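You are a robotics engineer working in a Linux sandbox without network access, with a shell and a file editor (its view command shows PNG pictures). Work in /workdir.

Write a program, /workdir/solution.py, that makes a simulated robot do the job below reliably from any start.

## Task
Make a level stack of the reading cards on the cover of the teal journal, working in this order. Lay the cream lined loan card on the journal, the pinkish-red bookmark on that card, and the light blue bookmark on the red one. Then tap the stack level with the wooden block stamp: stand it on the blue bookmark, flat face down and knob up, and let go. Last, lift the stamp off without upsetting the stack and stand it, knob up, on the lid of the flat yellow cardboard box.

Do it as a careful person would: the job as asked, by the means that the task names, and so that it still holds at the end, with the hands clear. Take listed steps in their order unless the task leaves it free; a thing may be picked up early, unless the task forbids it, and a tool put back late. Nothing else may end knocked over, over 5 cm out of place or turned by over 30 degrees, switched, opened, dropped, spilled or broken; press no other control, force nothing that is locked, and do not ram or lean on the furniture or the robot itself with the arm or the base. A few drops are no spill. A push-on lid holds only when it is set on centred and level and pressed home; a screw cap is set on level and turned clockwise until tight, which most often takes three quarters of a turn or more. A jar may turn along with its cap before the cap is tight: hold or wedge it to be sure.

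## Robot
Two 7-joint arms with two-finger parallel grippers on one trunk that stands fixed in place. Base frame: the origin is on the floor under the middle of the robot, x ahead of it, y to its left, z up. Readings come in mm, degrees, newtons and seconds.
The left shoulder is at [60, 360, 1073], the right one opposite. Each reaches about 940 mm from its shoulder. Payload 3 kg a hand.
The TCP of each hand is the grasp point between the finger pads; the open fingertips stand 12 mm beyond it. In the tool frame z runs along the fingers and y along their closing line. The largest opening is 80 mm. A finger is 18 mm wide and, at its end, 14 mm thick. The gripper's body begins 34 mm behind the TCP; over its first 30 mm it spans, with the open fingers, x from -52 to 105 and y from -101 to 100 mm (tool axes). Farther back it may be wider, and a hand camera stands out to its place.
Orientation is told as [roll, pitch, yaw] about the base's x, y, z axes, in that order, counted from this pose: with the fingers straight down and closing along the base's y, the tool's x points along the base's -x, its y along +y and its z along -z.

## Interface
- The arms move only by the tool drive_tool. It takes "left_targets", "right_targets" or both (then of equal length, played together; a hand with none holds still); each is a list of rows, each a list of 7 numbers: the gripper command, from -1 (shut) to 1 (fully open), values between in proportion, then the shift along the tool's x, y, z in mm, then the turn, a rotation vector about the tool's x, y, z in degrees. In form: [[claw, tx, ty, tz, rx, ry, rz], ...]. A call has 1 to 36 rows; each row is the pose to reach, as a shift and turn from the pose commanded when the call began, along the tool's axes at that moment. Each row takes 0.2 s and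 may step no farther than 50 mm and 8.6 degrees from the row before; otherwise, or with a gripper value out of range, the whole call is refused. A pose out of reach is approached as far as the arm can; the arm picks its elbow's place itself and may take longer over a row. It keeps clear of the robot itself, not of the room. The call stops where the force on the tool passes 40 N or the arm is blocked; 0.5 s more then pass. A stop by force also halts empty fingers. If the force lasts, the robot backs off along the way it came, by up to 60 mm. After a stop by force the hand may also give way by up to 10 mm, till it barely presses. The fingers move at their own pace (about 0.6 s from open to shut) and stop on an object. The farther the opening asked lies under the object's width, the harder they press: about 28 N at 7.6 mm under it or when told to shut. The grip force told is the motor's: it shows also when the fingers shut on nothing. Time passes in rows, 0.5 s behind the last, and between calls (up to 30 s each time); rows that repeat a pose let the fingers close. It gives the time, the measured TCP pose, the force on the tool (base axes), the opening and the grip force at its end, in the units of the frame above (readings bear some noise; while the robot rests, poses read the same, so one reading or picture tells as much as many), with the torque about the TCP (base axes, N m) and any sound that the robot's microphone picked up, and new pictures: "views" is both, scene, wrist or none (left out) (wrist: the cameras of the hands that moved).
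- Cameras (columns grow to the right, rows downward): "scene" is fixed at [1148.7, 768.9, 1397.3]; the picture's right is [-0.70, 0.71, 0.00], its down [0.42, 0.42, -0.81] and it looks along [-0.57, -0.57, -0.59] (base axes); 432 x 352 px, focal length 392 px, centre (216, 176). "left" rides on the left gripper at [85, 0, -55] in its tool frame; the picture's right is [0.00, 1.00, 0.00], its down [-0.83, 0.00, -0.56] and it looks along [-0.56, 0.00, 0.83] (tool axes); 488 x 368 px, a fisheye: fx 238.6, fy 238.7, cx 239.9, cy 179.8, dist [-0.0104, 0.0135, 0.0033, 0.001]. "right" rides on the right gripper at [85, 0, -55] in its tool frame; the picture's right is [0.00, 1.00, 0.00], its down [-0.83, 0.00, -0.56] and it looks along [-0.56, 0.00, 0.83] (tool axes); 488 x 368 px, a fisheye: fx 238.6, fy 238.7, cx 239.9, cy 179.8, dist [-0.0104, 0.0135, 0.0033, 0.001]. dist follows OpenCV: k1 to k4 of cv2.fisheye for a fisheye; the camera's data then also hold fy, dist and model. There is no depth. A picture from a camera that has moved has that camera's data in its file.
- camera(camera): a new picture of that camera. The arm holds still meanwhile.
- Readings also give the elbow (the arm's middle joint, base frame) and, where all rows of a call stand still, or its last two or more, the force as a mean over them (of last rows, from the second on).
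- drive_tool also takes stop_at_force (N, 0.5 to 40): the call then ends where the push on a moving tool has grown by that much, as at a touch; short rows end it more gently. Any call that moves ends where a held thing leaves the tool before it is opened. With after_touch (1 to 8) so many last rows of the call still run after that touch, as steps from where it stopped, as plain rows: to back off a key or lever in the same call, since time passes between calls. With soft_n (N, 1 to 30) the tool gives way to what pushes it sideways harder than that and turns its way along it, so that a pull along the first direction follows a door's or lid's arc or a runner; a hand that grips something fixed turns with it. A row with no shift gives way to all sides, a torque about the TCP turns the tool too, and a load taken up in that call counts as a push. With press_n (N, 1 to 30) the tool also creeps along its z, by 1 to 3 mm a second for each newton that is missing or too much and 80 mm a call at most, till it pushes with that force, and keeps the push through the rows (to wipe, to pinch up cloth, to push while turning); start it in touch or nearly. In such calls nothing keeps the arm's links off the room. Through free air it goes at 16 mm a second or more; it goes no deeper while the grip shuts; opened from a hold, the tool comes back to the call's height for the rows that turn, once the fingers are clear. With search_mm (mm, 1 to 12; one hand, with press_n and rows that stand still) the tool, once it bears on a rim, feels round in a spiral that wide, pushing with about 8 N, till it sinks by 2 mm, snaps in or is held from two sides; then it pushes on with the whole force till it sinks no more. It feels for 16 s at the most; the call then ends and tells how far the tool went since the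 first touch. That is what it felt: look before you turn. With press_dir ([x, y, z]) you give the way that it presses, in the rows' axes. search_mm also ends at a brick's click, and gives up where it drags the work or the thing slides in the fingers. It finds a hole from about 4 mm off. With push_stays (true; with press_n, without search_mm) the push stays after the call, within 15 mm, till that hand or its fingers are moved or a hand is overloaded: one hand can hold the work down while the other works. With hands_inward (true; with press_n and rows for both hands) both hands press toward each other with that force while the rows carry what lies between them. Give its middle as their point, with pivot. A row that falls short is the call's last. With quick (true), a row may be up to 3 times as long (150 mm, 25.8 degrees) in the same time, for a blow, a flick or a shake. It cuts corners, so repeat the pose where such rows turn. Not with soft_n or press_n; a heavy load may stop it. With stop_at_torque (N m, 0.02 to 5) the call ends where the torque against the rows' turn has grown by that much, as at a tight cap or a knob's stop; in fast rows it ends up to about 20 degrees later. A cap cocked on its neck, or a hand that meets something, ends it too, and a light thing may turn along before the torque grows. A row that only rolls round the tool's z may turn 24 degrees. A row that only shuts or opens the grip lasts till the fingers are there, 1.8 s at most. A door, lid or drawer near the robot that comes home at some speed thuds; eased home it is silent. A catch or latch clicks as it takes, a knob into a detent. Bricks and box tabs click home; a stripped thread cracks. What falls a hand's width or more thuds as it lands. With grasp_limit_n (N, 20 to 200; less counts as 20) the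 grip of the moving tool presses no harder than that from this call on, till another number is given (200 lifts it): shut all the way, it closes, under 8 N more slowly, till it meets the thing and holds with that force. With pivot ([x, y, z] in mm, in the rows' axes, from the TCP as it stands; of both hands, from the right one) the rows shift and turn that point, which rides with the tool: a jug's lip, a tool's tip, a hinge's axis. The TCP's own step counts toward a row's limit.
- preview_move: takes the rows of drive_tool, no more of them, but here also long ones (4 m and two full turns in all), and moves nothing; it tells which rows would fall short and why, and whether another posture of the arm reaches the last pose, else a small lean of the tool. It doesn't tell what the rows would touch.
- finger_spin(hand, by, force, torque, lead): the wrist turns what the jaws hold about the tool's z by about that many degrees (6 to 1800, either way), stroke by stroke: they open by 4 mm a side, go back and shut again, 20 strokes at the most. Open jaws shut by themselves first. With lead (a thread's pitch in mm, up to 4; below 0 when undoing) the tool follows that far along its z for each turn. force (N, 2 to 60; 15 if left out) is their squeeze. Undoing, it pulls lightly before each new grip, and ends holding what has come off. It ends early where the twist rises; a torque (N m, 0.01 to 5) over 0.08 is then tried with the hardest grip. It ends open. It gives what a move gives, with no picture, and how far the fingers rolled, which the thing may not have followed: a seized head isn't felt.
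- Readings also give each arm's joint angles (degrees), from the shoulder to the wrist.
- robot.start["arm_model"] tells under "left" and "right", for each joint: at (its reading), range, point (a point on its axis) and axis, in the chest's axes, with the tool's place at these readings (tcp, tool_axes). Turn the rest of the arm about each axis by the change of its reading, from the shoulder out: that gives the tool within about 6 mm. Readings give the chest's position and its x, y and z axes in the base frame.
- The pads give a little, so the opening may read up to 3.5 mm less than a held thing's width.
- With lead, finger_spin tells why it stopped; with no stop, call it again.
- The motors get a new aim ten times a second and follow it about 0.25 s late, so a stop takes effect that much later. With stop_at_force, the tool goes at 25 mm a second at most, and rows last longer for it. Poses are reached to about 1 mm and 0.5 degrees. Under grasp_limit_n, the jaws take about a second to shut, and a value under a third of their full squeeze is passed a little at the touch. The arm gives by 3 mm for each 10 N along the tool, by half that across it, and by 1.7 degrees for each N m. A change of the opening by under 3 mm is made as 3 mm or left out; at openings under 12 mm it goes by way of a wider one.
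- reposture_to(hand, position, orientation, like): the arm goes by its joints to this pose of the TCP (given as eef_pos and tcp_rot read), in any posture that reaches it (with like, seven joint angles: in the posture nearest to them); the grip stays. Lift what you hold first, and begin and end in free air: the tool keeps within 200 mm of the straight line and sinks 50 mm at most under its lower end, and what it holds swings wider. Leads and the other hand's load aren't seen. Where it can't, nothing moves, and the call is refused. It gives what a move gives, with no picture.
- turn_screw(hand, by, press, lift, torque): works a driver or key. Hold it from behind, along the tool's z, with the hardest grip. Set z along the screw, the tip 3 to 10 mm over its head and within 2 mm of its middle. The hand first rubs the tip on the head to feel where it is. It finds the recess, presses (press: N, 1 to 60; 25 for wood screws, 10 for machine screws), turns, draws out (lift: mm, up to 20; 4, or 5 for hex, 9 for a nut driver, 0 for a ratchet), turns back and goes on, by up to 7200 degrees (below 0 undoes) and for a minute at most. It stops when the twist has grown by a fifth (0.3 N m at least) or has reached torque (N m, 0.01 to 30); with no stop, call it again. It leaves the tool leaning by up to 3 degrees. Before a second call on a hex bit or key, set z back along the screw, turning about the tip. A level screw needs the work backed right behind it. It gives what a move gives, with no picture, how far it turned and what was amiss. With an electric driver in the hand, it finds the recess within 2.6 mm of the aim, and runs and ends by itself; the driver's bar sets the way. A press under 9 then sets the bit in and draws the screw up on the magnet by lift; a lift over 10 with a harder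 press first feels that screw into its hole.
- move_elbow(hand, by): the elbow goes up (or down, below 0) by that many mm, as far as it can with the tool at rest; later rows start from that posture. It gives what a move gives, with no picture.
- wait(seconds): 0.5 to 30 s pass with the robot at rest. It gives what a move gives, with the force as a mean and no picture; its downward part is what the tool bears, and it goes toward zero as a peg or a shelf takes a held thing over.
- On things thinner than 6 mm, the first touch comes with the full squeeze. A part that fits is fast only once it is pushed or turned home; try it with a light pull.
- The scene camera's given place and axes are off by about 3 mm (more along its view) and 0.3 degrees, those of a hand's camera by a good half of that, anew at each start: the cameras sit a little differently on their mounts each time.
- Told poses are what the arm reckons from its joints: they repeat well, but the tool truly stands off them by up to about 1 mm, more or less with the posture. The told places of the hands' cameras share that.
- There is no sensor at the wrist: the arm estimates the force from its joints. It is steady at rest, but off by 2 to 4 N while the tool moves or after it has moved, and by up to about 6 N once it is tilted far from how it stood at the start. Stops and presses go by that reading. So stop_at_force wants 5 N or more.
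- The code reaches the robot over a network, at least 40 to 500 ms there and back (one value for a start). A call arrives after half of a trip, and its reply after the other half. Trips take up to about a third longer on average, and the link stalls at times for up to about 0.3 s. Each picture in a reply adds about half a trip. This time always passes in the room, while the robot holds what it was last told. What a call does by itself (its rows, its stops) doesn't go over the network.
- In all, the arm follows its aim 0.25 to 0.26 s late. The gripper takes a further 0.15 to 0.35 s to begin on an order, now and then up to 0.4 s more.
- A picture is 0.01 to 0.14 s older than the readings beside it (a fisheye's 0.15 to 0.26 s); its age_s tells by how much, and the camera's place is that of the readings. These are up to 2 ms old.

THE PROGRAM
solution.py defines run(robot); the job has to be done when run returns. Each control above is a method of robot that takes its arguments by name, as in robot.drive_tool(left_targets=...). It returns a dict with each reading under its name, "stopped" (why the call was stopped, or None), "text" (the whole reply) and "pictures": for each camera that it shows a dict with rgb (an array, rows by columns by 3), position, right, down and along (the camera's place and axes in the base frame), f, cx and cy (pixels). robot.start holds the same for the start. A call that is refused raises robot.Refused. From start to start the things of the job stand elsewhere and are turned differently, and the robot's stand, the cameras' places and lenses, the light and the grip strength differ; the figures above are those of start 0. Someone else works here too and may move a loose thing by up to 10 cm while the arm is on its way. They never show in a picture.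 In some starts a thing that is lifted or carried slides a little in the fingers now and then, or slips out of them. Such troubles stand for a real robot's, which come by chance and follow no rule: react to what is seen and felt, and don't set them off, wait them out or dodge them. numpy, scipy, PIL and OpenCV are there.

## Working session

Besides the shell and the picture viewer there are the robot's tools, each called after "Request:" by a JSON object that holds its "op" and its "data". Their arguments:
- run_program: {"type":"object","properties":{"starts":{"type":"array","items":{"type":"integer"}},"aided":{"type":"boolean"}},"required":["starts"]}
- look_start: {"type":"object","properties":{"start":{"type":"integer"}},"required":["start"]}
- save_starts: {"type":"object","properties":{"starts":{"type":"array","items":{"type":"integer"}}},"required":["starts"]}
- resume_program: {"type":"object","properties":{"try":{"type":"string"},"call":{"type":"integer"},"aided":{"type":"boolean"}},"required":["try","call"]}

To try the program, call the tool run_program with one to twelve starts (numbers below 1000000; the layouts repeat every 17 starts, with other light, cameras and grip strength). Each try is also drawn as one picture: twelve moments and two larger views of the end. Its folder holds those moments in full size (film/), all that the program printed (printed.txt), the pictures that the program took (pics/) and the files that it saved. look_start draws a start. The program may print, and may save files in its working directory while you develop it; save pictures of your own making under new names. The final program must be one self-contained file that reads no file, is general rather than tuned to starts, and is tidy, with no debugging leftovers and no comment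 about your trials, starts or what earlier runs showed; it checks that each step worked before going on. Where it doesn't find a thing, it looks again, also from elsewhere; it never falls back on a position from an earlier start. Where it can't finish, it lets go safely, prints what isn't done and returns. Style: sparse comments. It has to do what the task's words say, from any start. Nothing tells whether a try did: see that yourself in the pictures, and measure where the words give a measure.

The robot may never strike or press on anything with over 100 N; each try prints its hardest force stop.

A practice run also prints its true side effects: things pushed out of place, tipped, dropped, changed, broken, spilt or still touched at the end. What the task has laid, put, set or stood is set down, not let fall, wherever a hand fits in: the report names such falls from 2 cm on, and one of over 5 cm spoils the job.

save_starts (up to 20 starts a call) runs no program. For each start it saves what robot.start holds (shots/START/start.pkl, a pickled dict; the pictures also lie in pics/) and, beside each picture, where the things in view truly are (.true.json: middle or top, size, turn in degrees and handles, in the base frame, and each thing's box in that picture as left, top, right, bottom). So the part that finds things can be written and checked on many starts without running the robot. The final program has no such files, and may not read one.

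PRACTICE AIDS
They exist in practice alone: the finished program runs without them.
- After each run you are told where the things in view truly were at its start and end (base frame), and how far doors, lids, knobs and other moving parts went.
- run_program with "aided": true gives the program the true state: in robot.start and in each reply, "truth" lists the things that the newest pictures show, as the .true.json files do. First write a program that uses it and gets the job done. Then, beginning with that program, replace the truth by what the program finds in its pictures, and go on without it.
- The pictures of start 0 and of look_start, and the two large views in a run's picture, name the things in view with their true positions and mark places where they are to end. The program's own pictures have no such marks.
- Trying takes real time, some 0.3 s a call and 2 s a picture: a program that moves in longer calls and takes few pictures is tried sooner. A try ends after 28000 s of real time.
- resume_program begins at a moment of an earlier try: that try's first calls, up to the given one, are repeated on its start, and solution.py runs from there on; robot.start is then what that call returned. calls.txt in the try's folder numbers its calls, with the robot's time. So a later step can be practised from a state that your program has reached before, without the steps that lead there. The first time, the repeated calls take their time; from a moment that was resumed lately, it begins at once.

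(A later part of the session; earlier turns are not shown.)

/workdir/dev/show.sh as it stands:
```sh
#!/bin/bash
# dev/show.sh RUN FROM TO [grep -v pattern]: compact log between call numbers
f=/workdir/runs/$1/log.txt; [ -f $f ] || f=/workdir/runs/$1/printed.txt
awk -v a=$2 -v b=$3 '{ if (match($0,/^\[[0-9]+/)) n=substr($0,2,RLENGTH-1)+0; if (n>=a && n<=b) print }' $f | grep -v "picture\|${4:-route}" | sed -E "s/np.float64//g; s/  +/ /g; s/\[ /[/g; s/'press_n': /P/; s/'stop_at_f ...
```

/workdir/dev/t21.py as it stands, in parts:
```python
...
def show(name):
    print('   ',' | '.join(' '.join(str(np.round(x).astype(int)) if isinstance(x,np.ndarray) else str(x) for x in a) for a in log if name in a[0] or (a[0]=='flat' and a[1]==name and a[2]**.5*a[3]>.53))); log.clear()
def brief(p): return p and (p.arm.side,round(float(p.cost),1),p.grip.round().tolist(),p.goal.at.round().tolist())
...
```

```bash
cd /workdir && sed -n 1,152p dev/mock.py | cut -c1-200
```

```text
"""Kinematic stand-in for the robot: python3 dev/mock.py LAYOUT... [-v] [-j seed]"""
import sys, pickle, glob, time, io, contextlib, traceback, os
sys.path.insert(0, '/workdir/dev')
from data import truth_of
MOCK = True
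for f in sorted(glob.glob('/workdir/src/*.py')) + ['/workdir/dev/debug.py']: exec(compile(open(f).read(), f, 'exec'))
real_edge, RealClutter = find_edge, Clutter
rng = np.random.default_rng(0)

def stored_views(n):
    fs = [f for f in glob.glob('/workdir/runs/*/views1.pkl') if int(f.split('start')[1].split('/')[0]) % 17 == n]
    def tool_of(p):
        y=p['right']; x=-0.8272*p['down']-0.5619*p['along']; z=np.cross(x,y); R=np.array([x,y,z]).T
        return p['position']-R@[85,0,-55],R,80
    if fs: pics = pickle.load(open(sorted(fs)[-1], 'rb'))
    elif n < 9:
        rs = pickle.load(open(f'/workdir/runs/006_start{17+n}/survey.pkl', 'rb'))
        pics = [r['pictures'][c] for r in rs for c in ('left', 'right')] + [rs[0]['pictures']['scene']]
    else:
        s = pickle.load(open(f'/workdir/shots/{n}/start.pkl', 'rb'))['pictures']; pics = [s['left'], s['right']] * 2 + [s['scene']]
    return [View(p, tool_of(p)) for p in pics[:-1]] + [View(pics[-1])]

class Mock:
    class Refused(Exception): pass
    def __init__(s, n, jitter=None):
        s.start = pickle.load(open(f'/workdir/shots/{n}/start.pkl', 'rb'))
        s.things = {k: Thing(k, np.array([*v[0], 760.]), float(v[1])) for k, v in truth_of(n).items()}
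        s.views = stored_views(n); s.edge = real_edge(s.views[:-1], 760.)
        s.clutter = RealClutter(s.views, 760., s.edge, s.things.values())
        s.clock, s.held, s.pics, s.worst = 0, None, 0, 99
        if jitter is not None:
            r = np.random.default_rng(jitter + 100 * n)
            for t in s.things.values():
                for _ in range(200):
                    new = Thing(t.name, t.at + r.uniform(0, 100) * unit(r.uniform(0, 360)), r.uniform(0, 180))
                    rim = new.outline(8) + UP
                    if min(o.distance(rim).min() for o in s.things.values() if o is not t) > 8 and s.clutter.distance(rim).min() > 5 and ((rim - s.edge[0]) @ unit(s.edge[1])).min() > 0:
                        t.at, t.yaw = new.at, new.yaw; break
        s.arms = {k: Arm(s, k) for k in ('left', 'right')}
    def reply(s, stopped=None):
        r = {'stopped': stopped, 'clock': s.clock}
        for k, a in s.arms.items():
            r.update({k + '_eef_pos': a.pose[:3].tolist(), k + '_tcp_rot': Rotation.from_matrix(frames(a.pose) @ TOOL_DOWN).as_euler('xyz', degrees=True).tolist(),
                      k + '_joint angles': a.joints.tolist(), k + '_finger_gap': a.gap, k + '_ft_force': [0, 0, 0]})
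        return r
    def floor(s, p, skip):
        return max([760.] + [t.top[2] for t in s.things.values() if t.name not in skip and t.name not in STAMPS and t.margin(p) < 0])
    def drive_tool(s, stop_at_force=None, press_n=None, press_dir=None, **kw):
        (key, rows), = kw.items(); a = s.arms[key.split('_')[0]]; rows = np.array(rows)
        d = np.diff(np.vstack([np.zeros(7), rows]), axis=0)
        if len(rows) > 36 or norm(d[:, 1:4]).max() > 50 or norm(d[:, 4:]).max() > 8.6 or abs(rows[:, 0]).max() > 1: raise s.Refused('rows')
        F, p0, stopped = frames(a.pose), a.pose.copy(), None
        for row in rows:
            R = F @ Rotation.from_rotvec(row[4:], degrees=True).as_matrix(); old = a.pose
            a.read({a.side + '_joint angles': a.joints, a.side + '_finger_gap': a.gap, a.side + '_eef_pos': p0[:3] + F @ row[1:4], a.side + '_tcp_rot': Rotation.from_matrix(R @ TOOL_DOWN).as_euler('xy
            q, miss, _ = a.solve(a.pose[None], a.joints, 12); a.joints = q[0]; s.clock += .2
            s.worst = min(s.worst, np.minimum(q - a.low, a.high - q).min())
            if miss[0] > 8: a.pose = old; stopped = 'out of reach'; break
            if s.held and s.held[0] is a:
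                t = s.things[s.held[1]]; t.at = tool_points(a.pose, s.held[2][None])[0]; t.yaw = a.pose[3] + s.held[3]
                if t.name == FALLEN and a.pose[4] > 40:
                    del s.things[FALLEN]; t = s.things['stamp'] = Thing('stamp', backed(a.pose, -4)[:3] - 60 * UP, a.pose[3] + 90)
                    s.held = a, 'stamp', (t.at - a.pose[:3]) @ frames(a.pose), 90; print('[0 0s] plan UP right 0'); print('stop_at_force')
                if SLIP and not stop_at_force and norm(a.pose[:2] - old[:2]) > 8 and rng.random() < SLIP * (3 if t.name == 'stamp' else 1):
                    s.held = None; a.gap = 0; stopped = 'left the tool'
                    if t.name == 'stamp':
                        del s.things['stamp']
                        for _ in range(500):
                            new = Thing(FALLEN, (t.at + rng.uniform(0, 130) * unit(rng.uniform(0, 360))) * (1, 1, 0) + 760 * UP, rng.uniform(0, 360)); o = new.outline(8) + UP
                            if min(x.distance(o).min() for x in s.things.values()) > 0 and s.clutter.distance(o).min() > 0 and ((o - s.edge[0]) @ unit(s.edge[1])).min() > 0: break
                        s.things[FALLEN] = new; print('fell', new)
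                    else: t.at[2] = s.floor(t.at, [t.name])
                    break
            if stop_at_force and not press_n:
                if s.held and s.held[0] is a and s.held[1] != 'card': depth = s.floor(t.at, [t.name]) - t.at[2]
                else: depth = max((s.floor(p, []) - p[2]) for p in tool_points(a.pose, finger_points(a.gap)) if (p - s.edge[0]) @ unit(s.edge[1]) > 0 or p[2] > 780) if abs(a.pose[5]) < 40 else -1
                if depth > 0:
                    a.pose = raised(a.pose, depth); stopped = 'touch'
                    if s.held: t.at = t.at + depth * UP
                    break
        if press_n:
            under = [t for t in s.things.values() if t.size[2] < 5 and t.margin(tool_points(p0, np.array([[0, 0, 12.]]))[0]) < 0]
            t = max(under, key=lambda t: t.at[2]); turn = (a.pose[3] - p0[3]) * (.85 if a.gap > 70 else 0)
            c0, c1 = (tool_points(p, np.array([[0, 0, 12.]]))[0] for p in (p0, a.pose))
            t.at = (c1 + Rotation.from_rotvec(turn * UP, degrees=True).apply(t.at - c0)) * (1, 1, 0) + t.at[2] * UP; t.yaw += turn
        want = (rows[-1, 0] + 1) * 40; s.clock += .7
        if s.held and s.held[0] is a:
            if want > 5:
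                t = s.things[s.held[1]]
                if t.name == 'card': t.at = t.at - 6 * unit(a.pose[3] - np.sign(-a.pose[5]) * 90)
                t.at[2] = s.floor(t.at, [t.name]); s.held = None; a.gap = want
        else:
            if want == 0 and a.gap > 0:
                near = [t for t in s.things.values() if t.name in HELD_GAP and t.distance(a.pose[:3]) < 13]
                if near:
                    t = max(near, key=lambda t: t.at[2]); s.held = a, t.name, (t.at - a.pose[:3]) @ frames(a.pose), t.yaw - a.pose[3]
                    want = {'card': .9, 'stamp': 24.4, FALLEN: 24.4}.get(t.name, 35)
            a.gap = want
        return s.reply(stopped)
    def reposture_to(s, hand, position, orientation, like):
        a = s.arms[hand]
        a.read({hand + '_joint angles': like, hand + '_finger_gap': a.gap, hand + '_eef_pos': position, hand + '_tcp_rot': orientation}, 0)
        q, miss, _ = a.solve(a.pose[None], a.joints, 30); a.joints = q[0]; s.clock += 4
        if miss[0] > 2: raise s.Refused('reposture')
        return s.reply()
    def camera(s, camera):
        s.pics += 1
        return {'pictures': s.start['pictures']}

def seen(name, window):
    t = robot.things[name]
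    if window[0] < t.at[0] < window[1] and window[2] < t.at[1] < window[3]:
        return Thing(name, t.at + (*rng.normal(0, .8, 2), 0), (t.yaw + rng.normal(0, .5)) % (360 if name == FALLEN else 180))
class View(View):
    def __init__(self, picture, tool=None, load=None):
        if building: super().__init__(picture, tool, load)
        self.picture = picture; self.eye = np.array(picture['position'])
    def without(self, p): return self
find_flat = lambda views, name, window, level, known=None, roll=0: seen(name, window)
spine_side = lambda v, j: v
def find_stamp(views, balls, possible=None):
    name = FALLEN if possible else 'stamp'
    if name not in robot.things or not len(balls): return 0, np.zeros(0)
    t = seen(name, (-1e4, 1e4, -1e4, 1e4)); ball = t.world((FALLEN_KNOB, 0, 14) if possible else (0, 0, 60))
    if norm((balls - ball)[:, :2]).min() > 6: return 0, np.zeros(0)
    return .7, np.array([*ball, t.yaw, 90, 90] if possible else [*balls[norm(balls - ball).argmin()], 0, 0, t.yaw])
desk_level = lambda views: 763.
find_edge = lambda views, level: (robot.edge[0] * (1, 1, 0) + level * UP, robot.edge[1])
Clutter = lambda *a: robot.clutter
if __name__ == '__main__':
    args = sys.argv[1:]; jitter = None
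    if '-j' in args: i = args.index('-j'); jitter = int(args[i + 1]); del args[i:i + 2]
    SLIP = 0
    if '-s' in args: i = args.index('-s'); SLIP = .015; rng = np.random.default_rng(int(args[i + 1])); del args[i:i + 2]
    os.makedirs('/workdir/dev/mock', exist_ok=True)
    for n in [int(a) for a in args if a.isdigit()]:
        building = True; robot = Mock(n, jitter); building = False
        out, t0 = io.StringIO(), time.time(); _state.update(n=0, clock=0)
        with contextlib.redirect_stdout(out):
            try: run(robot)
            except Exception: print('CRASH', traceback.format_exc())
        text = out.getvalue(); open(f'/workdir/dev/mock/{n}.txt', 'w').write(text)
        plans = []
        for l in text.splitlines():
            w = l.replace('fallen stamp', 'fallen').split()
            if len(w) > 5 and w[2] == 'plan' and (not plans or plans[-1][:2] != w[3:5] or moved): plans.append(w[3:6]); moved = False
            if 'stop_at_force' in l: moved = True
        print(n, f'calls {_state["n"]} pics {robot.pics} sim {robot.clock:.0f}s cpu {time.time() - t0:.0f}s margin {robot.worst:.0f} |', ' '.join(f'{p[0][:2]}{p[1][0].upper()}{float(p[2]):.0f}' for p 
              '|', [l.split('] ', 1)[1][:40] for l in text.splitlines() if '] lay' in l][-1:], *[l for l in text.splitlines() if l.startswith(('Setback', 'Not done')) and 'slipped' not in l][:3])
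        if 'CRASH' in text: print(text[text.index('CRASH'):][-900:])
```

```bash
cd /workdir && grep "fell\|Setback\|Not done" dev/mock/6.txt | cut -c1-150 | head -5; grep -B6 -A3 "no way to go" dev/mock/11.txt | cut -c1-170 | head -20; grep -h "^fell" dev/mock/*.txt | wc -l
```

```text
Setback: the card slipped from the fingers
Setback: the card slipped from the fingers
fell Thing(name='fallen stamp', at=array([951.87105743, 176.06540542, 760.        ]), yaw=47.62952090167847)
Setback: the stamp slipped from the fingers
Setback: there is no way to handle the fallen stamp
[211 371s] r 5  [ 614.3 -161.6  777.5  -92.6  -45.     0. ] gap 24.4 F [0 0 0] q [-24  45  38 119  49  26  51] 
[212 373s] r 4  [ 614.3 -161.6  802.5  -92.6  -45.     0. ] gap 24.4 F [0 0 0] q [-25  41  39 120  49  27  53] 
[213 378s] r 22  [ 613.7 -161.3  822.5  -17.6    0.    -0. ] gap 24.4 F [0 0 0] q [  3  30  16 118 -15  33  47] 
[0 0s] plan UP right 0
stop_at_force
[214 383s] r 22  [ 613.  -161.1  842.5   57.4   45.    -0. ] gap 24.4 F [0 0 0] q [-19  42  21 120 -84 -26  26] 
Setback: the right arm has no way to go
[215 385s] r 21 {'stop_at_force': 6} [ 613.  -161.1  822.7   57.4   45.    -0. ] gap 24.4 F [0 0 0] q [-17  45  19 121 -77 -27  17] touch
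[216 386s] r 20 {'stop_at_force': 6} [ 613.  -161.1  822.7   57.4   45.    -0. ] gap 24.4 F [0 0 0] q [-17  45  19 121 -77 -27  17] touch
[217 387s] r 5  [ 613.  -161.1  822.7   57.4   45.    -0. ] gap 60.0 F [0 0 0] q [-18  44  20 121 -78 -26  19] 
45
```

```bash
cd /workdir && cat src/*.py dev/debug.py dev/exp_slip.py > solution.py && python3 -m py_compile solution.py && rm -rf __pycache__ && rm -rf /tmp/src_019 && cp -r src /tmp/src_019
```

```text
(no output)
```

Request:
{"op": "run_program", "data": {"starts": [5,10,14,2,3,6,7,8,9,11,13,15], "aided": true}}

```text
start 5: the program ran to its end; ended at 992 s after 441 calls; force stops 1, the hardest at 40 N; side effects: none; picture: runs/019_start5/film.png
truly, at the start (base frame, mm): loan card middle [582.0, 425.0, 760.0], turned -47.0 degrees; hand-bound journal middle [577.0, 189.0, 769.0], turned -175.0 degrees; wooden bookmark middle [608.0, -41.0, 761.0], turned 169.0 degrees; wooden bookmark middle [577.0, -162.0, 761.0], turned 172.0 degrees; rubber stamp middle [813.0, 108.0, 796.0], turned -79.0 degrees; book plate box middle [731.0, -477.0, 771.0], turned 128.0 degrees; press-on nail set middle [792.0, 302.0, 771.0], turned -90.0 degrees; tag embosser lever middle [868.0, -197.0, 979.0], turned to -0.0 degrees (shut 0.0, open 70.0); press-on nail set middle [837.0, 303.0, 771.0], turned -86.0 degrees; badge press lever middle [901.0, 53.0, 1064.0], turned to -0.0 degrees (shut 0.0, open 70.0); press-on nail set middle [882.0, 303.0, 771.0], turned -82.0 degrees; leather tag middle [824.0, -292.0, 762.0], turned -90.0 degrees; tag embosser ram middle [883.0, -197.0, 824.0], slid to -0.0 (shut -1.0, open 30.0); nail lamp 60 second button middle [961.0, 428.0, 852.0], slid to -0.0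 (shut 0.0, open 3.0); badge press ram middle [922.0, 53.0, 853.0], slid to -0.0 (shut -1.0, open 34.0); badge middle [803.0, -68.0, 763.0], turned -90.0 degrees
truly, at the end (base frame, mm): loan card middle [577.0, 192.0, 778.0], turned -85.0 degrees; hand-bound journal middle [577.0, 189.0, 769.0], turned -175.0 degrees; wooden bookmark middle [576.0, 192.0, 780.0], turned -85.0 degrees; wooden bookmark middle [574.0, 192.0, 783.0], turned -84.0 degrees; rubber stamp middle [728.0, -481.0, 818.0], turned -173.0 degrees; book plate box middle [731.0, -477.0, 771.0], turned 128.0 degrees
truly, parts that move: tag embosser lever turns from 0 (shut) to 70 (open) degrees: -0 at the start, -0 to -0 on the way, -0 at the end; badge press lever turns from 0 (shut) to 70 (open) degrees: -0 at the start, -0 to -0 on the way, -0 at the end; tag embosser ram slides from -1 (shut) to 30 (open) mm: -0 at the start, -0 to -0 on the way, 0 at the end; nail lamp 60 second button slides from 0 (shut) to 3 (open) mm: -0 at the start, -0 to -0 on the way, -0 at the end; badge press ram slides from -1 (shut) to 34 (open) mm: -0 at the start, -0 to -0 on the way, -0 at the end; badge press die slide slides from 0 (shut) to 65 (open) mm: 0 at the start, 0 to 0 on the way, 0 at the end; nail lamp 30 second button slides from 0 (shut) to 3 (open) mm: -0 at the start, -0 to -0 on the way, -0 at the end; nail lamp tray slides from 0 (shut) to 120 (open) mm: 0 at the start, 0 to 0 on the way, 0 at the end
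Setback: the red slipped from the fingers
Setback: the blue slipped from the fingers
Setback: the stamp slipped from the fingers
Setback: there is no way to handle the fallen stamp
Setback: the stamp slipped from the fingers
Setback: the stamp slipped from the fingers

start 10: the program ran to its end; ended at 887 s after 359 calls; force stops 0; side effects: none; picture: runs/019_start10/film.png
truly, at the start (base frame, mm): loan card middle [722.0, 382.0, 760.0], turned 88.0 degrees; hand-bound journal middle [615.0, 172.0, 769.0], turned 149.0 degrees; wooden bookmark middle [725.0, -33.0, 761.0], turned 148.0 degrees; wooden bookmark middle [725.0, -160.0, 761.0], turned -154.0 degrees; rubber stamp middle [824.0, 102.0, 796.0], turned 13.0 degrees; book plate box middle [665.0, -329.0, 771.0], turned -37.0 degrees; press-on nail set middle [811.0, 320.0, 771.0], turned -85.0 degrees; press-on nail set middle [856.0, 324.0, 771.0], turned -81.0 degrees; tag embosser lever middle [933.0, -171.0, 979.0], turned to -0.0 degrees (shut 0.0, open 70.0); press-on nail set middle [901.0, 328.0, 771.0], turned -77.0 degrees; badge press lever middle [943.0, 81.0, 1064.0], turned to -0.0 degrees (shut 0.0, open 70.0); leather tag middle [898.0, -270.0, 762.0], turned -85.0 degrees
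truly, at the end (base frame, mm): loan card middle [613.0, 170.0, 778.0], turned 57.0 degrees; hand-bound journal middle [612.0, 171.0, 769.0], turned 148.0 degrees; wooden bookmark middle [617.0, 169.0, 780.0], turned -122.0 degrees; wooden bookmark middle [615.0, 170.0, 783.0], turned 58.0 degrees; rubber stamp middle [664.0, -328.0, 818.0], turned 146.0 degrees; book plate box middle [665.0, -329.0, 771.0], turned -37.0 degrees
truly, parts that move: tag embosser lever turns from 0 (shut) to 70 (open) degrees: -0 at the start, -0 to -0 on the way, -0 at the end; badge press lever turns from 0 (shut) to 70 (open) degrees: -0 at the start, -0 to -0 on the way, -0 at the end; badge press ram slides from -1 (shut) to 34 (open) mm: -0 at the start, -0 to -0 on the way, -0 at the end; badge press die slide slides from 0 (shut) to 65 (open) mm: 0 at the start, 0 to 0 on the way, 0 at the end; nail lamp 60 second button slides from 0 (shut) to 3 (open) mm: -0 at the start, -0 to -0 on the way, -0 at the end; nail lamp 30 second button slides from 0 (shut) to 3 (open) mm: -0 at the start, -0 to -0 on the way, -0 at the end; nail lamp tray slides from 0 (shut) to 120 (open) mm: 0 at the start, 0 to 0 on the way, 0 at the end; photo printer ribbon lid turns from 0 (shut) to 100 (open) degrees: -0 at the start, -0 to -0 on the way, -0 at the end
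Setback: the red slipped from the fingers
Setback: the blue slipped from the fingers
Setback: the stamp slipped from the fingers
Setback: the stamp slipped from the fingers

start 14: the program ran to its end; ended at 720 s after 364 calls; force stops 0; side effects: none; picture: runs/019_start14/film.png
truly, at the start (base frame, mm): loan card middle [762.0, 467.0, 760.0], turned 103.0 degrees; hand-bound journal middle [652.0, 279.0, 769.0], turned 136.0 degrees; wooden bookmark middle [789.0, 65.0, 761.0], turned 107.0 degrees; wooden bookmark middle [627.0, -81.0, 761.0], turned -94.0 degrees; rubber stamp middle [836.0, 192.0, 796.0], turned 113.0 degrees; book plate box middle [717.0, -75.0, 771.0], turned -179.0 degrees; badge middle [832.0, -82.0, 763.0], turned -88.0 degrees; tag embosser lever middle [901.0, -210.0, 979.0], turned to -0.0 degrees (shut 0.0, open 70.0); badge press lever middle [926.0, 41.0, 1064.0], turned to -0.0 degrees (shut 0.0, open 70.0); tag embosser ram middle [917.0, -209.0, 824.0], slid to -0.0 (shut -1.0, open 30.0); badge middle [900.0, -80.0, 763.0], turned -79.0 degrees; press-on nail set middle [809.0, 287.0, 771.0], turned -88.0 degrees; leather tag middle [860.0, -306.0, 762.0], turned -88.0 degrees
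truly, at the end (base frame, mm): loan card middle [648.0, 285.0, 778.0], turned 54.0 degrees; hand-bound journal middle [652.0, 279.0, 769.0], turned 136.0 degrees; wooden bookmark middle [644.0, 288.0, 780.0], turned 55.0 degrees; wooden bookmark middle [640.0, 289.0, 783.0], turned 54.0 degrees; rubber stamp middle [715.0, -78.0, 818.0], turned -91.0 degrees; book plate box middle [717.0, -75.0, 771.0], turned -179.0 degrees
truly, parts that move: tag embosser lever turns from 0 (shut) to 70 (open) degrees: -0 at the start, -0 to -0 on the way, -0 at the end; badge press lever turns from 0 (shut) to 70 (open) degrees: -0 at the start, -0 to -0 on the way, -0 at the end; tag embosser ram slides from -1 (shut) to 30 (open) mm: -0 at the start, -0 to -0 on the way, -0 at the end; badge press ram slides from -1 (shut) to 34 (open) mm: -0 at the start, -0 to -0 on the way, -0 at the end; badge press die slide slides from 0 (shut) to 65 (open) mm: 0 at the start, 0 to 0 on the way, 0 at the end; nail lamp 60 second button slides from 0 (shut) to 3 (open) mm: -0 at the start, -0 to -0 on the way, -0 at the end; nail lamp 30 second button slides from 0 (shut) to 3 (open) mm: -0 at the start, -0 to -0 on the way, -0 at the end; nail lamp tray slides from 0 (shut) to 120 (open) mm: 0 at the start, 0 to 0 on the way, 0 at the end
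Setback: the blue slipped from the fingers
Setback: the blue slipped from the fingers
Setback: the stamp slipped from the fingers
Setback: the stamp slipped from the fingers
Setback: the stamp slipped from the fingers

start 2: the program ran to its end; ended at 1224 s after 544 calls; force stops 2, the hardest at 57 N; side effects: none; picture: runs/019_start2/film.png
truly, at the start (base frame, mm): loan card middle [608.0, 291.0, 760.0], turned -142.0 degrees; hand-bound journal middle [583.0, 38.0, 769.0], turned -168.0 degrees; wooden bookmark middle [730.0, -98.0, 761.0], turned 81.0 degrees; wooden bookmark middle [614.0, -247.0, 761.0], turned -125.0 degrees; rubber stamp middle [781.0, 82.0, 796.0], turned -140.0 degrees; book plate box middle [708.0, -484.0, 771.0], turned 22.0 degrees; tag embosser lever middle [913.0, -207.0, 979.0], turned to -0.0 degrees (shut 0.0, open 70.0); badge press lever middle [928.0, 45.0, 1064.0], turned to -0.0 degrees (shut 0.0, open 70.0)
truly, at the end (base frame, mm): loan card middle [581.0, 42.0, 778.0], turned 103.0 degrees; hand-bound journal middle [583.0, 38.0, 769.0], turned -168.0 degrees; wooden bookmark middle [584.0, 37.0, 780.0], turned 103.0 degrees; wooden bookmark middle [584.0, 38.0, 783.0], turned -78.0 degrees; rubber stamp middle [709.0, -486.0, 818.0], turned 113.0 degrees; book plate box middle [708.0, -488.0, 771.0], turned 22.0 degrees
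truly, parts that move: tag embosser lever turns from 0 (shut) to 70 (open) degrees: -0 at the start, -0 to -0 on the way, -0 at the end; badge press lever turns from 0 (shut) to 70 (open) degrees: -0 at the start, -0 to -0 on the way, -0 at the end; badge press ram slides from -1 (shut) to 34 (open) mm: -0 at the start, -0 to -0 on the way, -0 at the end; badge press die slide slides from 0 (shut) to 65 (open) mm: 0 at the start, 0 to 0 on the way, 0 at the end; nail lamp 60 second button slides from 0 (shut) to 3 (open) mm: -0 at the start, -0 to -0 on the way, -0 at the end; nail lamp 30 second button slides from 0 (shut) to 3 (open) mm: -0 at the start, -0 to -0 on the way, -0 at the end; nail lamp tray slides from 0 (shut) to 120 (open) mm: 0 at the start, 0 to 0 on the way, 0 at the end; photo printer ribbon lid turns from 0 (shut) to 100 (open) degrees: -0 at the start, -0 to -0 on the way, -0 at the end
Setback: the blue slipped from the fingers
Setback: the red slipped from the fingers
Setback: the stamp slipped from the fingers
Setback: not found: stamp
Setback: not found: stamp
Setback: not found: stamp
Setback: the stamp slipped from the fingers

start 3: the program ran to its end; ended at 773 s after 357 calls; force stops 0; side effects: none; picture: runs/019_start3/film.png
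truly, at the start (base frame, mm): loan card middle [698.0, 347.0, 760.0], turned 164.0 degrees; hand-bound journal middle [680.0, -44.0, 769.0], turned 172.0 degrees; wooden bookmark middle [560.0, 49.0, 761.0], turned 94.0 degrees; wooden bookmark middle [658.0, -194.0, 761.0], turned 117.0 degrees; rubber stamp middle [871.0, 282.0, 796.0], turned -151.0 degrees; book plate box middle [664.0, -464.0, 771.0], turned 124.0 degrees; tag embosser lever middle [856.0, -319.0, 979.0], turned to -0.0 degrees (shut 0.0, open 70.0); badge middle [804.0, -184.0, 763.0], turned -96.0 degrees; tag embosser ram middle [871.0, -321.0, 824.0], slid to -0.0 (shut -1.0, open 30.0); press-on nail set middle [830.0, 186.0, 771.0], turned -96.0 degrees; leather tag middle [802.0, -410.0, 762.0], turned -96.0 degrees; badge middle [872.0, -190.0, 763.0], turned -87.0 degrees; press-on nail set middle [875.0, 181.0, 771.0], turned -92.0 degrees; badge press lever middle [914.0, -74.0, 1064.0], turned to -0.0 degrees (shut 0.0, open 70.0); press-on nail set middle [919.0, 177.0, 771.0], turned -88.0 degrees; leather tag middle [897.0, -419.0, 762.0], turned -91.0 degrees
truly, at the end (base frame, mm): loan card middle [683.0, -42.0, 778.0], turned 82.0 degrees; hand-bound journal middle [680.0, -44.0, 769.0], turned 172.0 degrees; wooden bookmark middle [679.0, -43.0, 780.0], turned 82.0 degrees; wooden bookmark middle [678.0, -40.0, 783.0], turned 81.0 degrees; rubber stamp middle [663.0, -464.0, 818.0], turned 123.0 degrees; book plate box middle [664.0, -463.0, 771.0], turned 124.0 degrees
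truly, parts that move: tag embosser lever turns from 0 (shut) to 70 (open) degrees: -0 at the start, -0 to -0 on the way, -0 at the end; tag embosser ram slides from -1 (shut) to 30 (open) mm: -0 at the start, -0 to -0 on the way, -0 at the end; badge press lever turns from 0 (shut) to 70 (open) degrees: -0 at the start, -0 to -0 on the way, -0 at the end; badge press ram slides from -1 (shut) to 34 (open) mm: -0 at the start, -0 to -0 on the way, -0 at the end; badge press die slide slides from 0 (shut) to 65 (open) mm: 0 at the start, 0 to 0 on the way, 0 at the end; nail lamp 60 second button slides from 0 (shut) to 3 (open) mm: -0 at the start, -0 to -0 on the way, -0 at the end; nail lamp 30 second button slides from 0 (shut) to 3 (open) mm: -0 at the start, -0 to -0 on the way, -0 at the end; book press hand wheel turns from 0 (shut) to 1080 (open) degrees: 0 at the start, 0 to 0 on the way, 0 at the end
Setback: the red slipped from the fingers
Setback: the red slipped from the fingers
Setback: the red slipped from the fingers
Setback: the stamp slipped from the fingers
Setback: the stamp slipped from the fingers

start 6: the program ran to its end; ended at 1063 s after 478 calls; force stops 0; side effects: stamp tipped; stamp was dropped, not set down; picture: runs/019_start6/film.png
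truly, at the start (base frame, mm): loan card middle [672.0, 365.0, 760.0], turned -28.0 degrees; hand-bound journal middle [784.0, 87.0, 769.0], turned 92.0 degrees; wooden bookmark middle [706.0, -89.0, 761.0], turned 60.0 degrees; wooden bookmark middle [613.0, -189.0, 761.0], turned 178.0 degrees; rubber stamp middle [939.0, 163.0, 796.0], turned 145.0 degrees; book plate box middle [753.0, -336.0, 771.0], turned -12.0 degrees; press-on nail set middle [828.0, 264.0, 771.0], turned -88.0 degrees; press-on nail set middle [873.0, 266.0, 771.0], turned -84.0 degrees; press-on nail set middle [918.0, 268.0, 771.0], turned -80.0 degrees; nail lamp 60 second button middle [993.0, 395.0, 852.0], slid to -0.0 (shut 0.0, open 3.0); badge press lever middle [945.0, 19.0, 1064.0], turned to -0.0 degrees (shut 0.0, open 70.0); tag embosser lever middle [921.0, -232.0, 979.0], turned to -0.0 degrees (shut 0.0, open 70.0); badge middle [851.0, -105.0, 763.0], turned -88.0 degrees; nail lamp 30 second button middle [991.0, 475.0, 852.0], slid to -0.0 (shut 0.0, open 3.0); leather tag middle [879.0, -329.0, 762.0], turned -88.0 degrees
truly, at the end (base frame, mm): loan card middle [782.0, 88.0, 778.0], turned 0.0 degrees; hand-bound journal middle [784.0, 87.0, 769.0], turned 92.0 degrees; wooden bookmark middle [783.0, 86.0, 780.0], turned 0.0 degrees; wooden bookmark middle [779.0, 90.0, 783.0], turned -178.0 degrees; rubber stamp middle [695.0, 138.0, 774.0], turned -9.0 degrees; book plate box middle [753.0, -336.0, 771.0], turned -12.0 degrees
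truly, parts that move: nail lamp 60 second button slides from 0 (shut) to 3 (open) mm: -0 at the start, -0 to -0 on the way, -0 at the end; badge press lever turns from 0 (shut) to 70 (open) degrees: -0 at the start, -0 to -0 on the way, -0 at the end; tag embosser lever turns from 0 (shut) to 70 (open) degrees: -0 at the start, -0 to -0 on the way, -0 at the end; nail lamp 30 second button slides from 0 (shut) to 3 (open) mm: -0 at the start, -0 to -0 on the way, -0 at the end; badge press ram slides from -1 (shut) to 34 (open) mm: -0 at the start, -0 to -0 on the way, -0 at the end; badge press die slide slides from 0 (shut) to 65 (open) mm: 0 at the start, 0 to 0 on the way, 0 at the end; nail lamp tray slides from 0 (shut) to 120 (open) mm: 0 at the start, 0 to 0 on the way, 0 at the end; tag embosser ram slides from -1 (shut) to 30 (open) mm: -0 at the start, -0 to -0 on the way, -0 at the end
Setback: the blue slipped from the fingers
Setback: the stamp slipped from the fingers
Setback: the fingers met something beside the stamp
Setback: the fingers met something beside the stamp
Setback: the fingers met something beside the stamp
Setback: the stamp slipped from the fingers
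Setback: there is no way to handle the fallen stamp
Setback: there is no way to handle the fallen stamp
Setback: there is no way to handle the fallen stamp
Setback: there is no way to handle the fallen stamp
Setback: there is no way to handle the fallen stamp
Setback: there is no way to handle the fallen stamp
Not done: tap the stack with the stamp
Not done: stand the stamp on the box

start 7: the program ran to its end; ended at 1320 s after 574 calls; force stops 0; side effects: none; picture: runs/019_start7/film.png
truly, at the start (base frame, mm): loan card middle [602.0, 357.0, 760.0], turned -145.0 degrees; hand-bound journal middle [632.0, 194.0, 769.0], turned -8.0 degrees; wooden bookmark middle [698.0, 17.0, 761.0], turned 90.0 degrees; wooden bookmark middle [719.0, -131.0, 761.0], turned -55.0 degrees; rubber stamp middle [803.0, 90.0, 796.0], turned 45.0 degrees; book plate box middle [714.0, -349.0, 771.0], turned 46.0 degrees; tag embosser lever middle [905.0, -181.0, 979.0], turned to -0.0 degrees (shut 0.0, open 70.0); leather tag middle [862.0, -276.0, 762.0], turned -89.0 degrees; tag embosser ram middle [921.0, -180.0, 824.0], slid to -0.0 (shut -1.0, open 30.0); badge middle [840.0, -51.0, 763.0], turned -89.0 degrees; press-on nail set middle [826.0, 319.0, 771.0], turned -89.0 degrees; leather tag middle [957.0, -275.0, 762.0], turned -84.0 degrees; badge press lever middle [937.0, 70.0, 1064.0], turned to -0.0 degrees (shut 0.0, open 70.0); book press hand wheel middle [994.0, -490.0, 952.0], turned to 0.0 degrees (shut 0.0, open 1080.0); badge middle [907.0, -51.0, 763.0], turned -80.0 degrees; press-on nail set middle [871.0, 319.0, 771.0], turned -85.0 degrees
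truly, at the end (base frame, mm): loan card middle [632.0, 198.0, 778.0], turned 81.0 degrees; hand-bound journal middle [632.0, 194.0, 769.0], turned -8.0 degrees; wooden bookmark middle [633.0, 199.0, 780.0], turned 81.0 degrees; wooden bookmark middle [636.0, 206.0, 783.0], turned 83.0 degrees; rubber stamp middle [714.0, -349.0, 818.0], turned 43.0 degrees; book plate box middle [714.0, -349.0, 771.0], turned 46.0 degrees
truly, parts that move: tag embosser lever turns from 0 (shut) to 70 (open) degrees: -0 at the start, -0 to -0 on the way, -0 at the end; tag embosser ram slides from -1 (shut) to 30 (open) mm: -0 at the start, -0 to -0 on the way, -0 at the end; badge press lever turns from 0 (shut) to 70 (open) degrees: -0 at the start, -0 to -0 on the way, -0 at the end; book press hand wheel turns from 0 (shut) to 1080 (open) degrees: 0 at the start, 0 to 0 on the way, 0 at the end; book press platen slides from -1 (shut) to 40 (open) mm: 0 at the start, 0 to 0 on the way, 0 at the end; badge press ram slides from -1 (shut) to 34 (open) mm: -0 at the start, -0 to -0 on the way, -0 at the end; badge press die slide slides from 0 (shut) to 65 (open) mm: 0 at the start, 0 to 0 on the way, 0 at the end; nail lamp 60 second button slides from 0 (shut) to 3 (open) mm: -0 at the start, -0 to -0 on the way, -0 at the end
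Setback: the red slipped from the fingers
Setback: not found: card
Setback: the stamp slipped from the fingers
Setback: the stamp slipped from the fingers
Setback: the stamp slipped from the fingers
Setback: the fallen stamp slipped from the fingers
Setback: the stamp slipped from the fingers

start 8: the program ran to its end; ended at 1391 s after 565 calls; force stops 0; side effects: none; picture: runs/019_start8/film.png
truly, at the start (base frame, mm): loan card middle [612.0, 364.0, 760.0], turned -21.0 degrees; hand-bound journal middle [661.0, 181.0, 769.0], turned -86.0 degrees; wooden bookmark middle [677.0, -33.0, 761.0], turned -60.0 degrees; wooden bookmark middle [680.0, -164.0, 761.0], turned -164.0 degrees; rubber stamp middle [815.0, 91.0, 796.0], turned -103.0 degrees; book plate box middle [723.0, -297.0, 771.0], turned -149.0 degrees; tag embosser lever middle [873.0, -217.0, 979.0], turned to -0.0 degrees (shut 0.0, open 70.0); press-on nail set middle [809.0, 284.0, 771.0], turned -91.0 degrees; leather tag middle [826.0, -311.0, 762.0], turned -91.0 degrees; press-on nail set middle [854.0, 283.0, 771.0], turned -87.0 degrees; tag embosser ram middle [888.0, -218.0, 824.0], slid to -0.0 (shut -1.0, open 30.0); press-on nail set middle [899.0, 282.0, 771.0], turned -83.0 degrees; badge press lever middle [912.0, 32.0, 1064.0], turned to -0.0 degrees (shut 0.0, open 70.0); badge middle [811.0, -86.0, 763.0], turned -91.0 degrees; leather tag middle [921.0, -313.0, 762.0], turned -86.0 degrees; nail lamp 60 second button middle [982.0, 405.0, 852.0], slid to -0.0 (shut 0.0, open 3.0)
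truly, at the end (base frame, mm): loan card middle [658.0, 176.0, 778.0], turned 5.0 degrees; hand-bound journal middle [661.0, 181.0, 769.0], turned -86.0 degrees; wooden bookmark middle [662.0, 185.0, 780.0], turned 5.0 degrees; wooden bookmark middle [663.0, 187.0, 783.0], turned 5.0 degrees; rubber stamp middle [725.0, -300.0, 818.0], turned 158.0 degrees; book plate box middle [724.0, -297.0, 771.0], turned -149.0 degrees
truly, parts that move: tag embosser lever turns from 0 (shut) to 70 (open) degrees: -0 at the start, -0 to -0 on the way, -0 at the end; tag embosser ram slides from -1 (shut) to 30 (open) mm: -0 at the start, -0 to -0 on the way, -0 at the end; badge press lever turns from 0 (shut) to 70 (open) degrees: -0 at the start, -0 to -0 on the way, -0 at the end; nail lamp 60 second button slides from 0 (shut) to 3 (open) mm: -0 at the start, -0 to -0 on the way, -0 at the end; book press hand wheel turns from 0 (shut) to 1080 (open) degrees: 0 at the start, 0 to 0 on the way, 0 at the end; book press platen slides from -1 (shut) to 40 (open) mm: 0 at the start, 0 to 0 on the way, 0 at the end; badge press ram slides from -1 (shut) to 34 (open) mm: -0 at the start, -0 to -0 on the way, -0 at the end; badge press die slide slides from 0 (shut) to 65 (open) mm: 0 at the start, 0 to 0 on the way, 0 at the end
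Setback: the card slipped from the fingers
Setback: the red slipped from the fingers
Setback: the blue slipped from the fingers
Setback: the stamp slipped from the fingers
Setback: the stamp slipped from the fingers
Setback: not found: journal
Setback: the fingers met something beside the red
Setback: there is no way to handle the blue

start 9: the program ran to its end; ended at 705 s after 313 calls; force stops 0; side effects: loan card was let fall 5 cm into its place; picture: runs/019_start9/film.png
truly, at the start (base frame, mm): loan card middle [711.0, 399.0, 760.0], turned 50.0 degrees; hand-bound journal middle [691.0, -30.0, 769.0], turned 154.0 degrees; wooden bookmark middle [579.0, -28.0, 761.0], turned 84.0 degrees; wooden bookmark middle [622.0, -214.0, 761.0], turned -148.0 degrees; rubber stamp middle [738.0, 307.0, 796.0], turned 178.0 degrees; book plate box middle [626.0, -469.0, 771.0], turned 14.0 degrees; tag embosser lever middle [894.0, -282.0, 979.0], turned to -0.0 degrees (shut 0.0, open 70.0); badge middle [835.0, -150.0, 763.0], turned -92.0 degrees; leather tag middle [846.0, -375.0, 762.0], turned -92.0 degrees; press-on nail set middle [838.0, 220.0, 771.0], turned -92.0 degrees; tag embosser ram middle [910.0, -283.0, 824.0], slid to -0.0 (shut -1.0, open 30.0)
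truly, at the end (base frame, mm): loan card middle [688.0, -36.0, 778.0], turned -117.0 degrees; hand-bound journal middle [691.0, -30.0, 769.0], turned 154.0 degrees; wooden bookmark middle [689.0, -39.0, 780.0], turned 64.0 degrees; wooden bookmark middle [692.0, -40.0, 783.0], turned -116.0 degrees; rubber stamp middle [625.0, -470.0, 818.0], turned 75.0 degrees; book plate box middle [626.0, -469.0, 771.0], turned 15.0 degrees
truly, parts that move: tag embosser lever turns from 0 (shut) to 70 (open) degrees: -0 at the start, -0 to -0 on the way, -0 at the end; tag embosser ram slides from -1 (shut) to 30 (open) mm: -0 at the start, -0 to -0 on the way, -0 at the end; badge press lever turns from 0 (shut) to 70 (open) degrees: -0 at the start, -0 to -0 on the way, -0 at the end; badge press ram slides from -1 (shut) to 34 (open) mm: -0 at the start, -0 to -0 on the way, -0 at the end; badge press die slide slides from 0 (shut) to 65 (open) mm: 0 at the start, 0 to 0 on the way, 0 at the end; nail lamp 60 second button slides from 0 (shut) to 3 (open) mm: -0 at the start, -0 to -0 on the way, -0 at the end; nail lamp 30 second button slides from 0 (shut) to 3 (open) mm: -0 at the start, -0 to -0 on the way, -0 at the end; nail lamp tray slides from 0 (shut) to 120 (open) mm: 0 at the start, 0 to 0 on the way, 0 at the end
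Setback: the card slipped from the fingers
Setback: the stamp slipped from the fingers
Setback: there is no way to handle the fallen stamp
Setback: the stamp slipped from the fingers

start 11: the program ran to its end; ended at 831 s after 374 calls; force stops 0; side effects: none; picture: runs/019_start11/film.png
truly, at the start (base frame, mm): loan card middle [566.0, 507.0, 760.0], turned 104.0 degrees; hand-bound journal middle [645.0, 249.0, 769.0], turned 106.0 degrees; wooden bookmark middle [598.0, 36.0, 761.0], turned -29.0 degrees; wooden bookmark middle [578.0, -76.0, 761.0], turned 35.0 degrees; rubber stamp middle [761.0, 135.0, 796.0], turned -124.0 degrees; book plate box middle [708.0, -252.0, 771.0], turned 53.0 degrees; tag embosser lever middle [878.0, -138.0, 979.0], turned to -0.0 degrees (shut 0.0, open 70.0); leather tag middle [839.0, -236.0, 762.0], turned -87.0 degrees; tag embosser ram middle [893.0, -137.0, 824.0], slid to -0.0 (shut -1.0, open 30.0); press-on nail set middle [776.0, 357.0, 771.0], turned -87.0 degrees; badge press lever middle [898.0, 113.0, 1064.0], turned to -0.0 degrees (shut 0.0, open 70.0); badge middle [806.0, -12.0, 763.0], turned -87.0 degrees; press-on nail set middle [821.0, 359.0, 771.0], turned -83.0 degrees; press-on nail set middle [866.0, 362.0, 771.0], turned -79.0 degrees; leather tag middle [933.0, -230.0, 762.0], turned -82.0 degrees; badge middle [874.0, -8.0, 763.0], turned -78.0 degrees
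truly, at the end (base frame, mm): loan card middle [646.0, 248.0, 778.0], turned 14.0 degrees; hand-bound journal middle [645.0, 249.0, 769.0], turned 106.0 degrees; wooden bookmark middle [646.0, 248.0, 780.0], turned 14.0 degrees; wooden bookmark middle [647.0, 250.0, 783.0], turned -166.0 degrees; rubber stamp middle [707.0, -252.0, 818.0], turned -8.0 degrees; book plate box middle [708.0, -252.0, 771.0], turned 53.0 degrees
truly, parts that move: tag embosser lever turns from 0 (shut) to 70 (open) degrees: -0 at the start, -0 to -0 on the way, -0 at the end; tag embosser ram slides from -1 (shut) to 30 (open) mm: -0 at the start, -0 to -0 on the way, -0 at the end; badge press lever turns from 0 (shut) to 70 (open) degrees: -0 at the start, -0 to -0 on the way, -0 at the end; book press hand wheel turns from 0 (shut) to 1080 (open) degrees: 0 at the start, 0 to 0 on the way, 0 at the end; book press platen slides from -1 (shut) to 40 (open) mm: 0 at the start, 0 to 0 on the way, 0 at the end; badge press ram slides from -1 (shut) to 34 (open) mm: -0 at the start, -0 to -0 on the way, -0 at the end; badge press die slide slides from 0 (shut) to 65 (open) mm: 0 at the start, 0 to 0 on the way, 0 at the end; nail lamp 60 second button slides from 0 (shut) to 3 (open) mm: -0 at the start, -0 to -0 on the way, -0 at the end
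Setback: the red slipped from the fingers
Setback: the blue slipped from the fingers
Setback: the stamp slipped from the fingers
Setback: the stamp slipped from the fingers

start 13: the program ran to its end; ended at 1446 s after 618 calls; force stops 0; side effects: bookmark tipped; picture: runs/019_start13/film.png
truly, at the start (base frame, mm): loan card middle [530.0, 473.0, 760.0], turned 144.0 degrees; hand-bound journal middle [615.0, 194.0, 769.0], turned -172.0 degrees; wooden bookmark middle [594.0, -6.0, 761.0], turned 93.0 degrees; wooden bookmark middle [750.0, -124.0, 761.0], turned -172.0 degrees; rubber stamp middle [678.0, 68.0, 796.0], turned -174.0 degrees; book plate box middle [612.0, -250.0, 771.0], turned 172.0 degrees; tag embosser lever middle [891.0, -133.0, 979.0], turned to -0.0 degrees (shut 0.0, open 70.0); press-on nail set middle [760.0, 355.0, 771.0], turned -83.0 degrees; tag embosser ram middle [907.0, -131.0, 824.0], slid to -0.0 (shut -1.0, open 30.0); leather tag middle [858.0, -232.0, 762.0], turned -83.0 degrees; badge middle [812.0, -11.0, 763.0], turned -83.0 degrees; press-on nail set middle [805.0, 361.0, 771.0], turned -79.0 degrees; badge press lever middle [896.0, 119.0, 1064.0], turned to -0.0 degrees (shut 0.0, open 70.0); press-on nail set middle [849.0, 366.0, 771.0], turned -75.0 degrees; badge middle [880.0, -3.0, 763.0], turned -74.0 degrees; leather tag middle [952.0, -221.0, 762.0], turned -78.0 degrees
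truly, at the end (base frame, mm): loan card middle [623.0, 168.0, 778.0], turned 95.0 degrees; hand-bound journal middle [613.0, 194.0, 769.0], turned -173.0 degrees; wooden bookmark middle [614.0, 185.0, 780.0], turned 97.0 degrees; wooden bookmark middle [700.0, 158.0, 761.0], turned -84.0 degrees; rubber stamp middle [576.0, -27.0, 796.0], turned 6.0 degrees; book plate box middle [612.0, -250.0, 771.0], turned 172.0 degrees
truly, parts that move: tag embosser lever turns from 0 (shut) to 70 (open) degrees: -0 at the start, -0 to -0 on the way, -0 at the end; tag embosser ram slides from -1 (shut) to 30 (open) mm: -0 at the start, -0 to -0 on the way, -0 at the end; badge press lever turns from 0 (shut) to 70 (open) degrees: -0 at the start, -0 to -0 on the way, -0 at the end; badge press ram slides from -1 (shut) to 34 (open) mm: -0 at the start, -0 to -0 on the way, -0 at the end; badge press die slide slides from 0 (shut) to 65 (open) mm: 0 at the start, 0 to 0 on the way, 0 at the end; nail lamp 60 second button slides from 0 (shut) to 3 (open) mm: -0 at the start, -0 to -0 on the way, -0 at the end; nail lamp 30 second button slides from 0 (shut) to 3 (open) mm: -0 at the start, -0 to -0 on the way, -0 at the end; book press hand wheel turns from 0 (shut) to 1080 (open) degrees: 0 at the start, 0 to 0 on the way, 0 at the end
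Setback: the red slipped from the fingers
Setback: the blue slipped from the fingers
Setback: the stamp slipped from the fingers
Setback: not found: fallen stamp
Setback: not found: fallen stamp
Setback: the blue slipped from the fingers
Setback: not found: blue
Setback: the red slipped from the fingers
Setback: the fingers met something beside the red
Setback: not found: blue
Setback: not found: blue
Setback: not found: blue
Not done: lay the blue bookmark on the red one
Not done: tap the stack with the stamp
Not done: stand the stamp on the box

start 15: the program ran to its end; ended at 538 s after 244 calls; force stops 0; side effects: none; picture: runs/019_start15/film.png
truly, at the start (base frame, mm): loan card middle [657.0, 466.0, 760.0], turned 75.0 degrees; hand-bound journal middle [648.0, 194.0, 769.0], turned 90.0 degrees; wooden bookmark middle [583.0, 50.0, 761.0], turned -64.0 degrees; wooden bookmark middle [649.0, -228.0, 761.0], turned 150.0 degrees; rubber stamp middle [746.0, 369.0, 796.0], turned 83.0 degrees; book plate box middle [842.0, -377.0, 771.0], turned -58.0 degrees; press-on nail set middle [795.0, 356.0, 771.0], turned -84.0 degrees; press-on nail set middle [840.0, 361.0, 771.0], turned -80.0 degrees; press-on nail set middle [884.0, 366.0, 771.0], turned -76.0 degrees; badge press lever middle [930.0, 120.0, 1064.0], turned to -0.0 degrees (shut 0.0, open 70.0)
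truly, at the end (base frame, mm): loan card middle [644.0, 191.0, 778.0], turned -2.0 degrees; hand-bound journal middle [648.0, 194.0, 769.0], turned 90.0 degrees; wooden bookmark middle [645.0, 192.0, 780.0], turned -2.0 degrees; wooden bookmark middle [639.0, 195.0, 783.0], turned 177.0 degrees; rubber stamp middle [835.0, -381.0, 818.0], turned -86.0 degrees; book plate box middle [842.0, -377.0, 771.0], turned -58.0 degrees
truly, parts that move: badge press lever turns from 0 (shut) to 70 (open) degrees: -0 at the start, -0 to -0 on the way, -0 at the end; badge press ram slides from -1 (shut) to 34 (open) mm: -0 at the start, -0 to -0 on the way, -0 at the end; badge press die slide slides from 0 (shut) to 65 (open) mm: 0 at the start, 0 to 0 on the way, 0 at the end; tag embosser lever turns from 0 (shut) to 70 (open) degrees: -0 at the start, -0 to -0 on the way, -0 at the end; nail lamp 60 second button slides from 0 (shut) to 3 (open) mm: -0 at the start, -0 to -0 on the way, -0 at the end; nail lamp 30 second button slides from 0 (shut) to 3 (open) mm: -0 at the start, -0 to -0 on the way, -0 at the end; nail lamp tray slides from 0 (shut) to 120 (open) mm: 0 at the start, 0 to 0 on the way, 0 at the end; photo printer ribbon lid turns from 0 (shut) to 100 (open) degrees: -0 at the start, -0 to -0 on the way, -0 at the end
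Setback: the blue slipped from the fingers
Setback: the stamp slipped from the fingers
```

```bash
cd /workdir
cat > dev/brief.sh <<'E'
#!/bin/bash
# dev/brief.sh RUN FROM TO PATTERN
/workdir/dev/show.sh $1 $2 $3 | grep "EXPERIMENT\|Setback\|DONE\|\] plan\|$4" | sed -E "s/TRUTH seen \{'name': '(wooden |rubber |loan )?//; s/'centre': //; s/'//g; s/foot_top_z: //" | cut -c1-120
E
chmod +x dev/brief.sh; dev/brief.sh 019_start6 120 420 "TRUTH.*stamp\|fallen stamp 0.[3-9]"
```

```text
[135] stamp, [939, 163, 796], yaw: 145, tilt: 0, [760, 833]}
[136] fallen stamp 0.43 [938 159 818.1 313 5 15 ]
[136] plan blue left 11.3 [-40 0 12 180 0 0] 52 [780 83 781] 0
[140] plan blue left 3.3 [-40 0 12 180 0 0] 52 [780 83 781] 0
[155] DONE 3
[155] plan stamp left 11.7 [0 0 60 195 40 0] 60 [778 94 784] 181
[165] EXPERIMENT dropped stamp
[166] Setback: the stamp slipped from the fingers
[191] stamp, [807, 204, 774], yaw: -165, tilt: 91, [759, 789]}
[192] fallen stamp 0.51 [801.5 223 771.1 105 90 91 ]
[192] plan fallen stamp left 15.9 [19 3 19 145 -25 0] 42 [722 276 760] 182
[196] fallen stamp 0.76 [799.6 227.8 772.6 106 93 89 ]
[196] plan fallen stamp left 7.8 [24 0 15 145 0 0] 42 [722 276 760] 182
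[198] fallen stamp 0.66 [800.1 228.7 774.6 104 89 90 ]
[201] Setback: the fingers met something beside the stamp
[227] stamp, [807, 204, 774], yaw: -165, tilt: 91, [759, 789]}
[228] fallen stamp 0.51 [798.5 224.5 774.1 105 94 88 ]
[228] plan fallen stamp left 16.7 [24 0 15 -35 0 0] 42 [723 246 760] 92
[231] fallen stamp 0.6 [804.6 225.8 772.1 101 96 68 ]
[231] plan fallen stamp left 11.9 [24 0 21 -35 0 0] 42 [723 246 760] 92
[234] Setback: the fingers met something beside the stamp
[259] stamp, [807, 204, 774], yaw: -165, tilt: 91, [759, 789]}
[260] fallen stamp 0.57 [799 224.5 772.6 105 96 84 ]
[260] plan fallen stamp left 18.4 [24 0 15 215 0 0] 42 [723 246 760] 182
[263] fallen stamp 0.76 [799.6 224.8 772.6 105 92 89 ]
[266] Setback: the fingers met something beside the stamp
[291] stamp, [807, 204, 774], yaw: -165, tilt: 91, [759, 789]}
[292] fallen stamp 0.52 [802 223 769.6 103 94 92 ]
[292] plan fallen stamp left 20.8 [21 1 17 145 -12 0] 42 [723 246 760] 182
[296] fallen stamp 0.71 [799.8 227.6 771.6 104 93 95 ]
[296] plan fallen stamp left 14.6 [24 0 16 145 0 0] 42 [723 246 760] 182
[298] fallen stamp 0.69 [799.5 228.3 772.6 105 92 90 ]
[311] fallen stamp 0.7 [700.5 240.3 775.6 161 86 86 ]
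[311] plan fallen stamp left 8.3 [26 0 24 0 -36 0] 42 [701 240 780] 341
[314] fallen stamp 0.74 [705.2 242.7 771.1 161 94 90 ]
[314] plan fallen stamp left 4.2 [26 0 17 0 -38 0] 42 [705 243 780] 341
[327] plan stamp left 2.3 [0 0 60 210 0 0] 60 [774 89 784] 1
[335] EXPERIMENT dropped stamp
[336] Setback: the stamp slipped from the fingers
[362] stamp, [695, 138, 774], yaw: -9, tilt: 91, [759, 789]}
[363] fallen stamp 0.53 [690 112 774.6 264 97 93 ]
[363] Setback: there is no way to handle the fallen stamp
[383] stamp, [695, 138, 774], yaw: -9, tilt: 91, [759, 789]}
[384] fallen stamp 0.54 [688 112 777.6 261 90 93 ]
[384] Setback: there is no way to handle the fallen stamp
[404] stamp, [695, 138, 774], yaw: -9, tilt: 91, [759, 789]}
[405] fallen stamp 0.47 [686 113.5 779.6 261 90 89 ]
[405] Setback: there is no way to handle the fallen stamp
```

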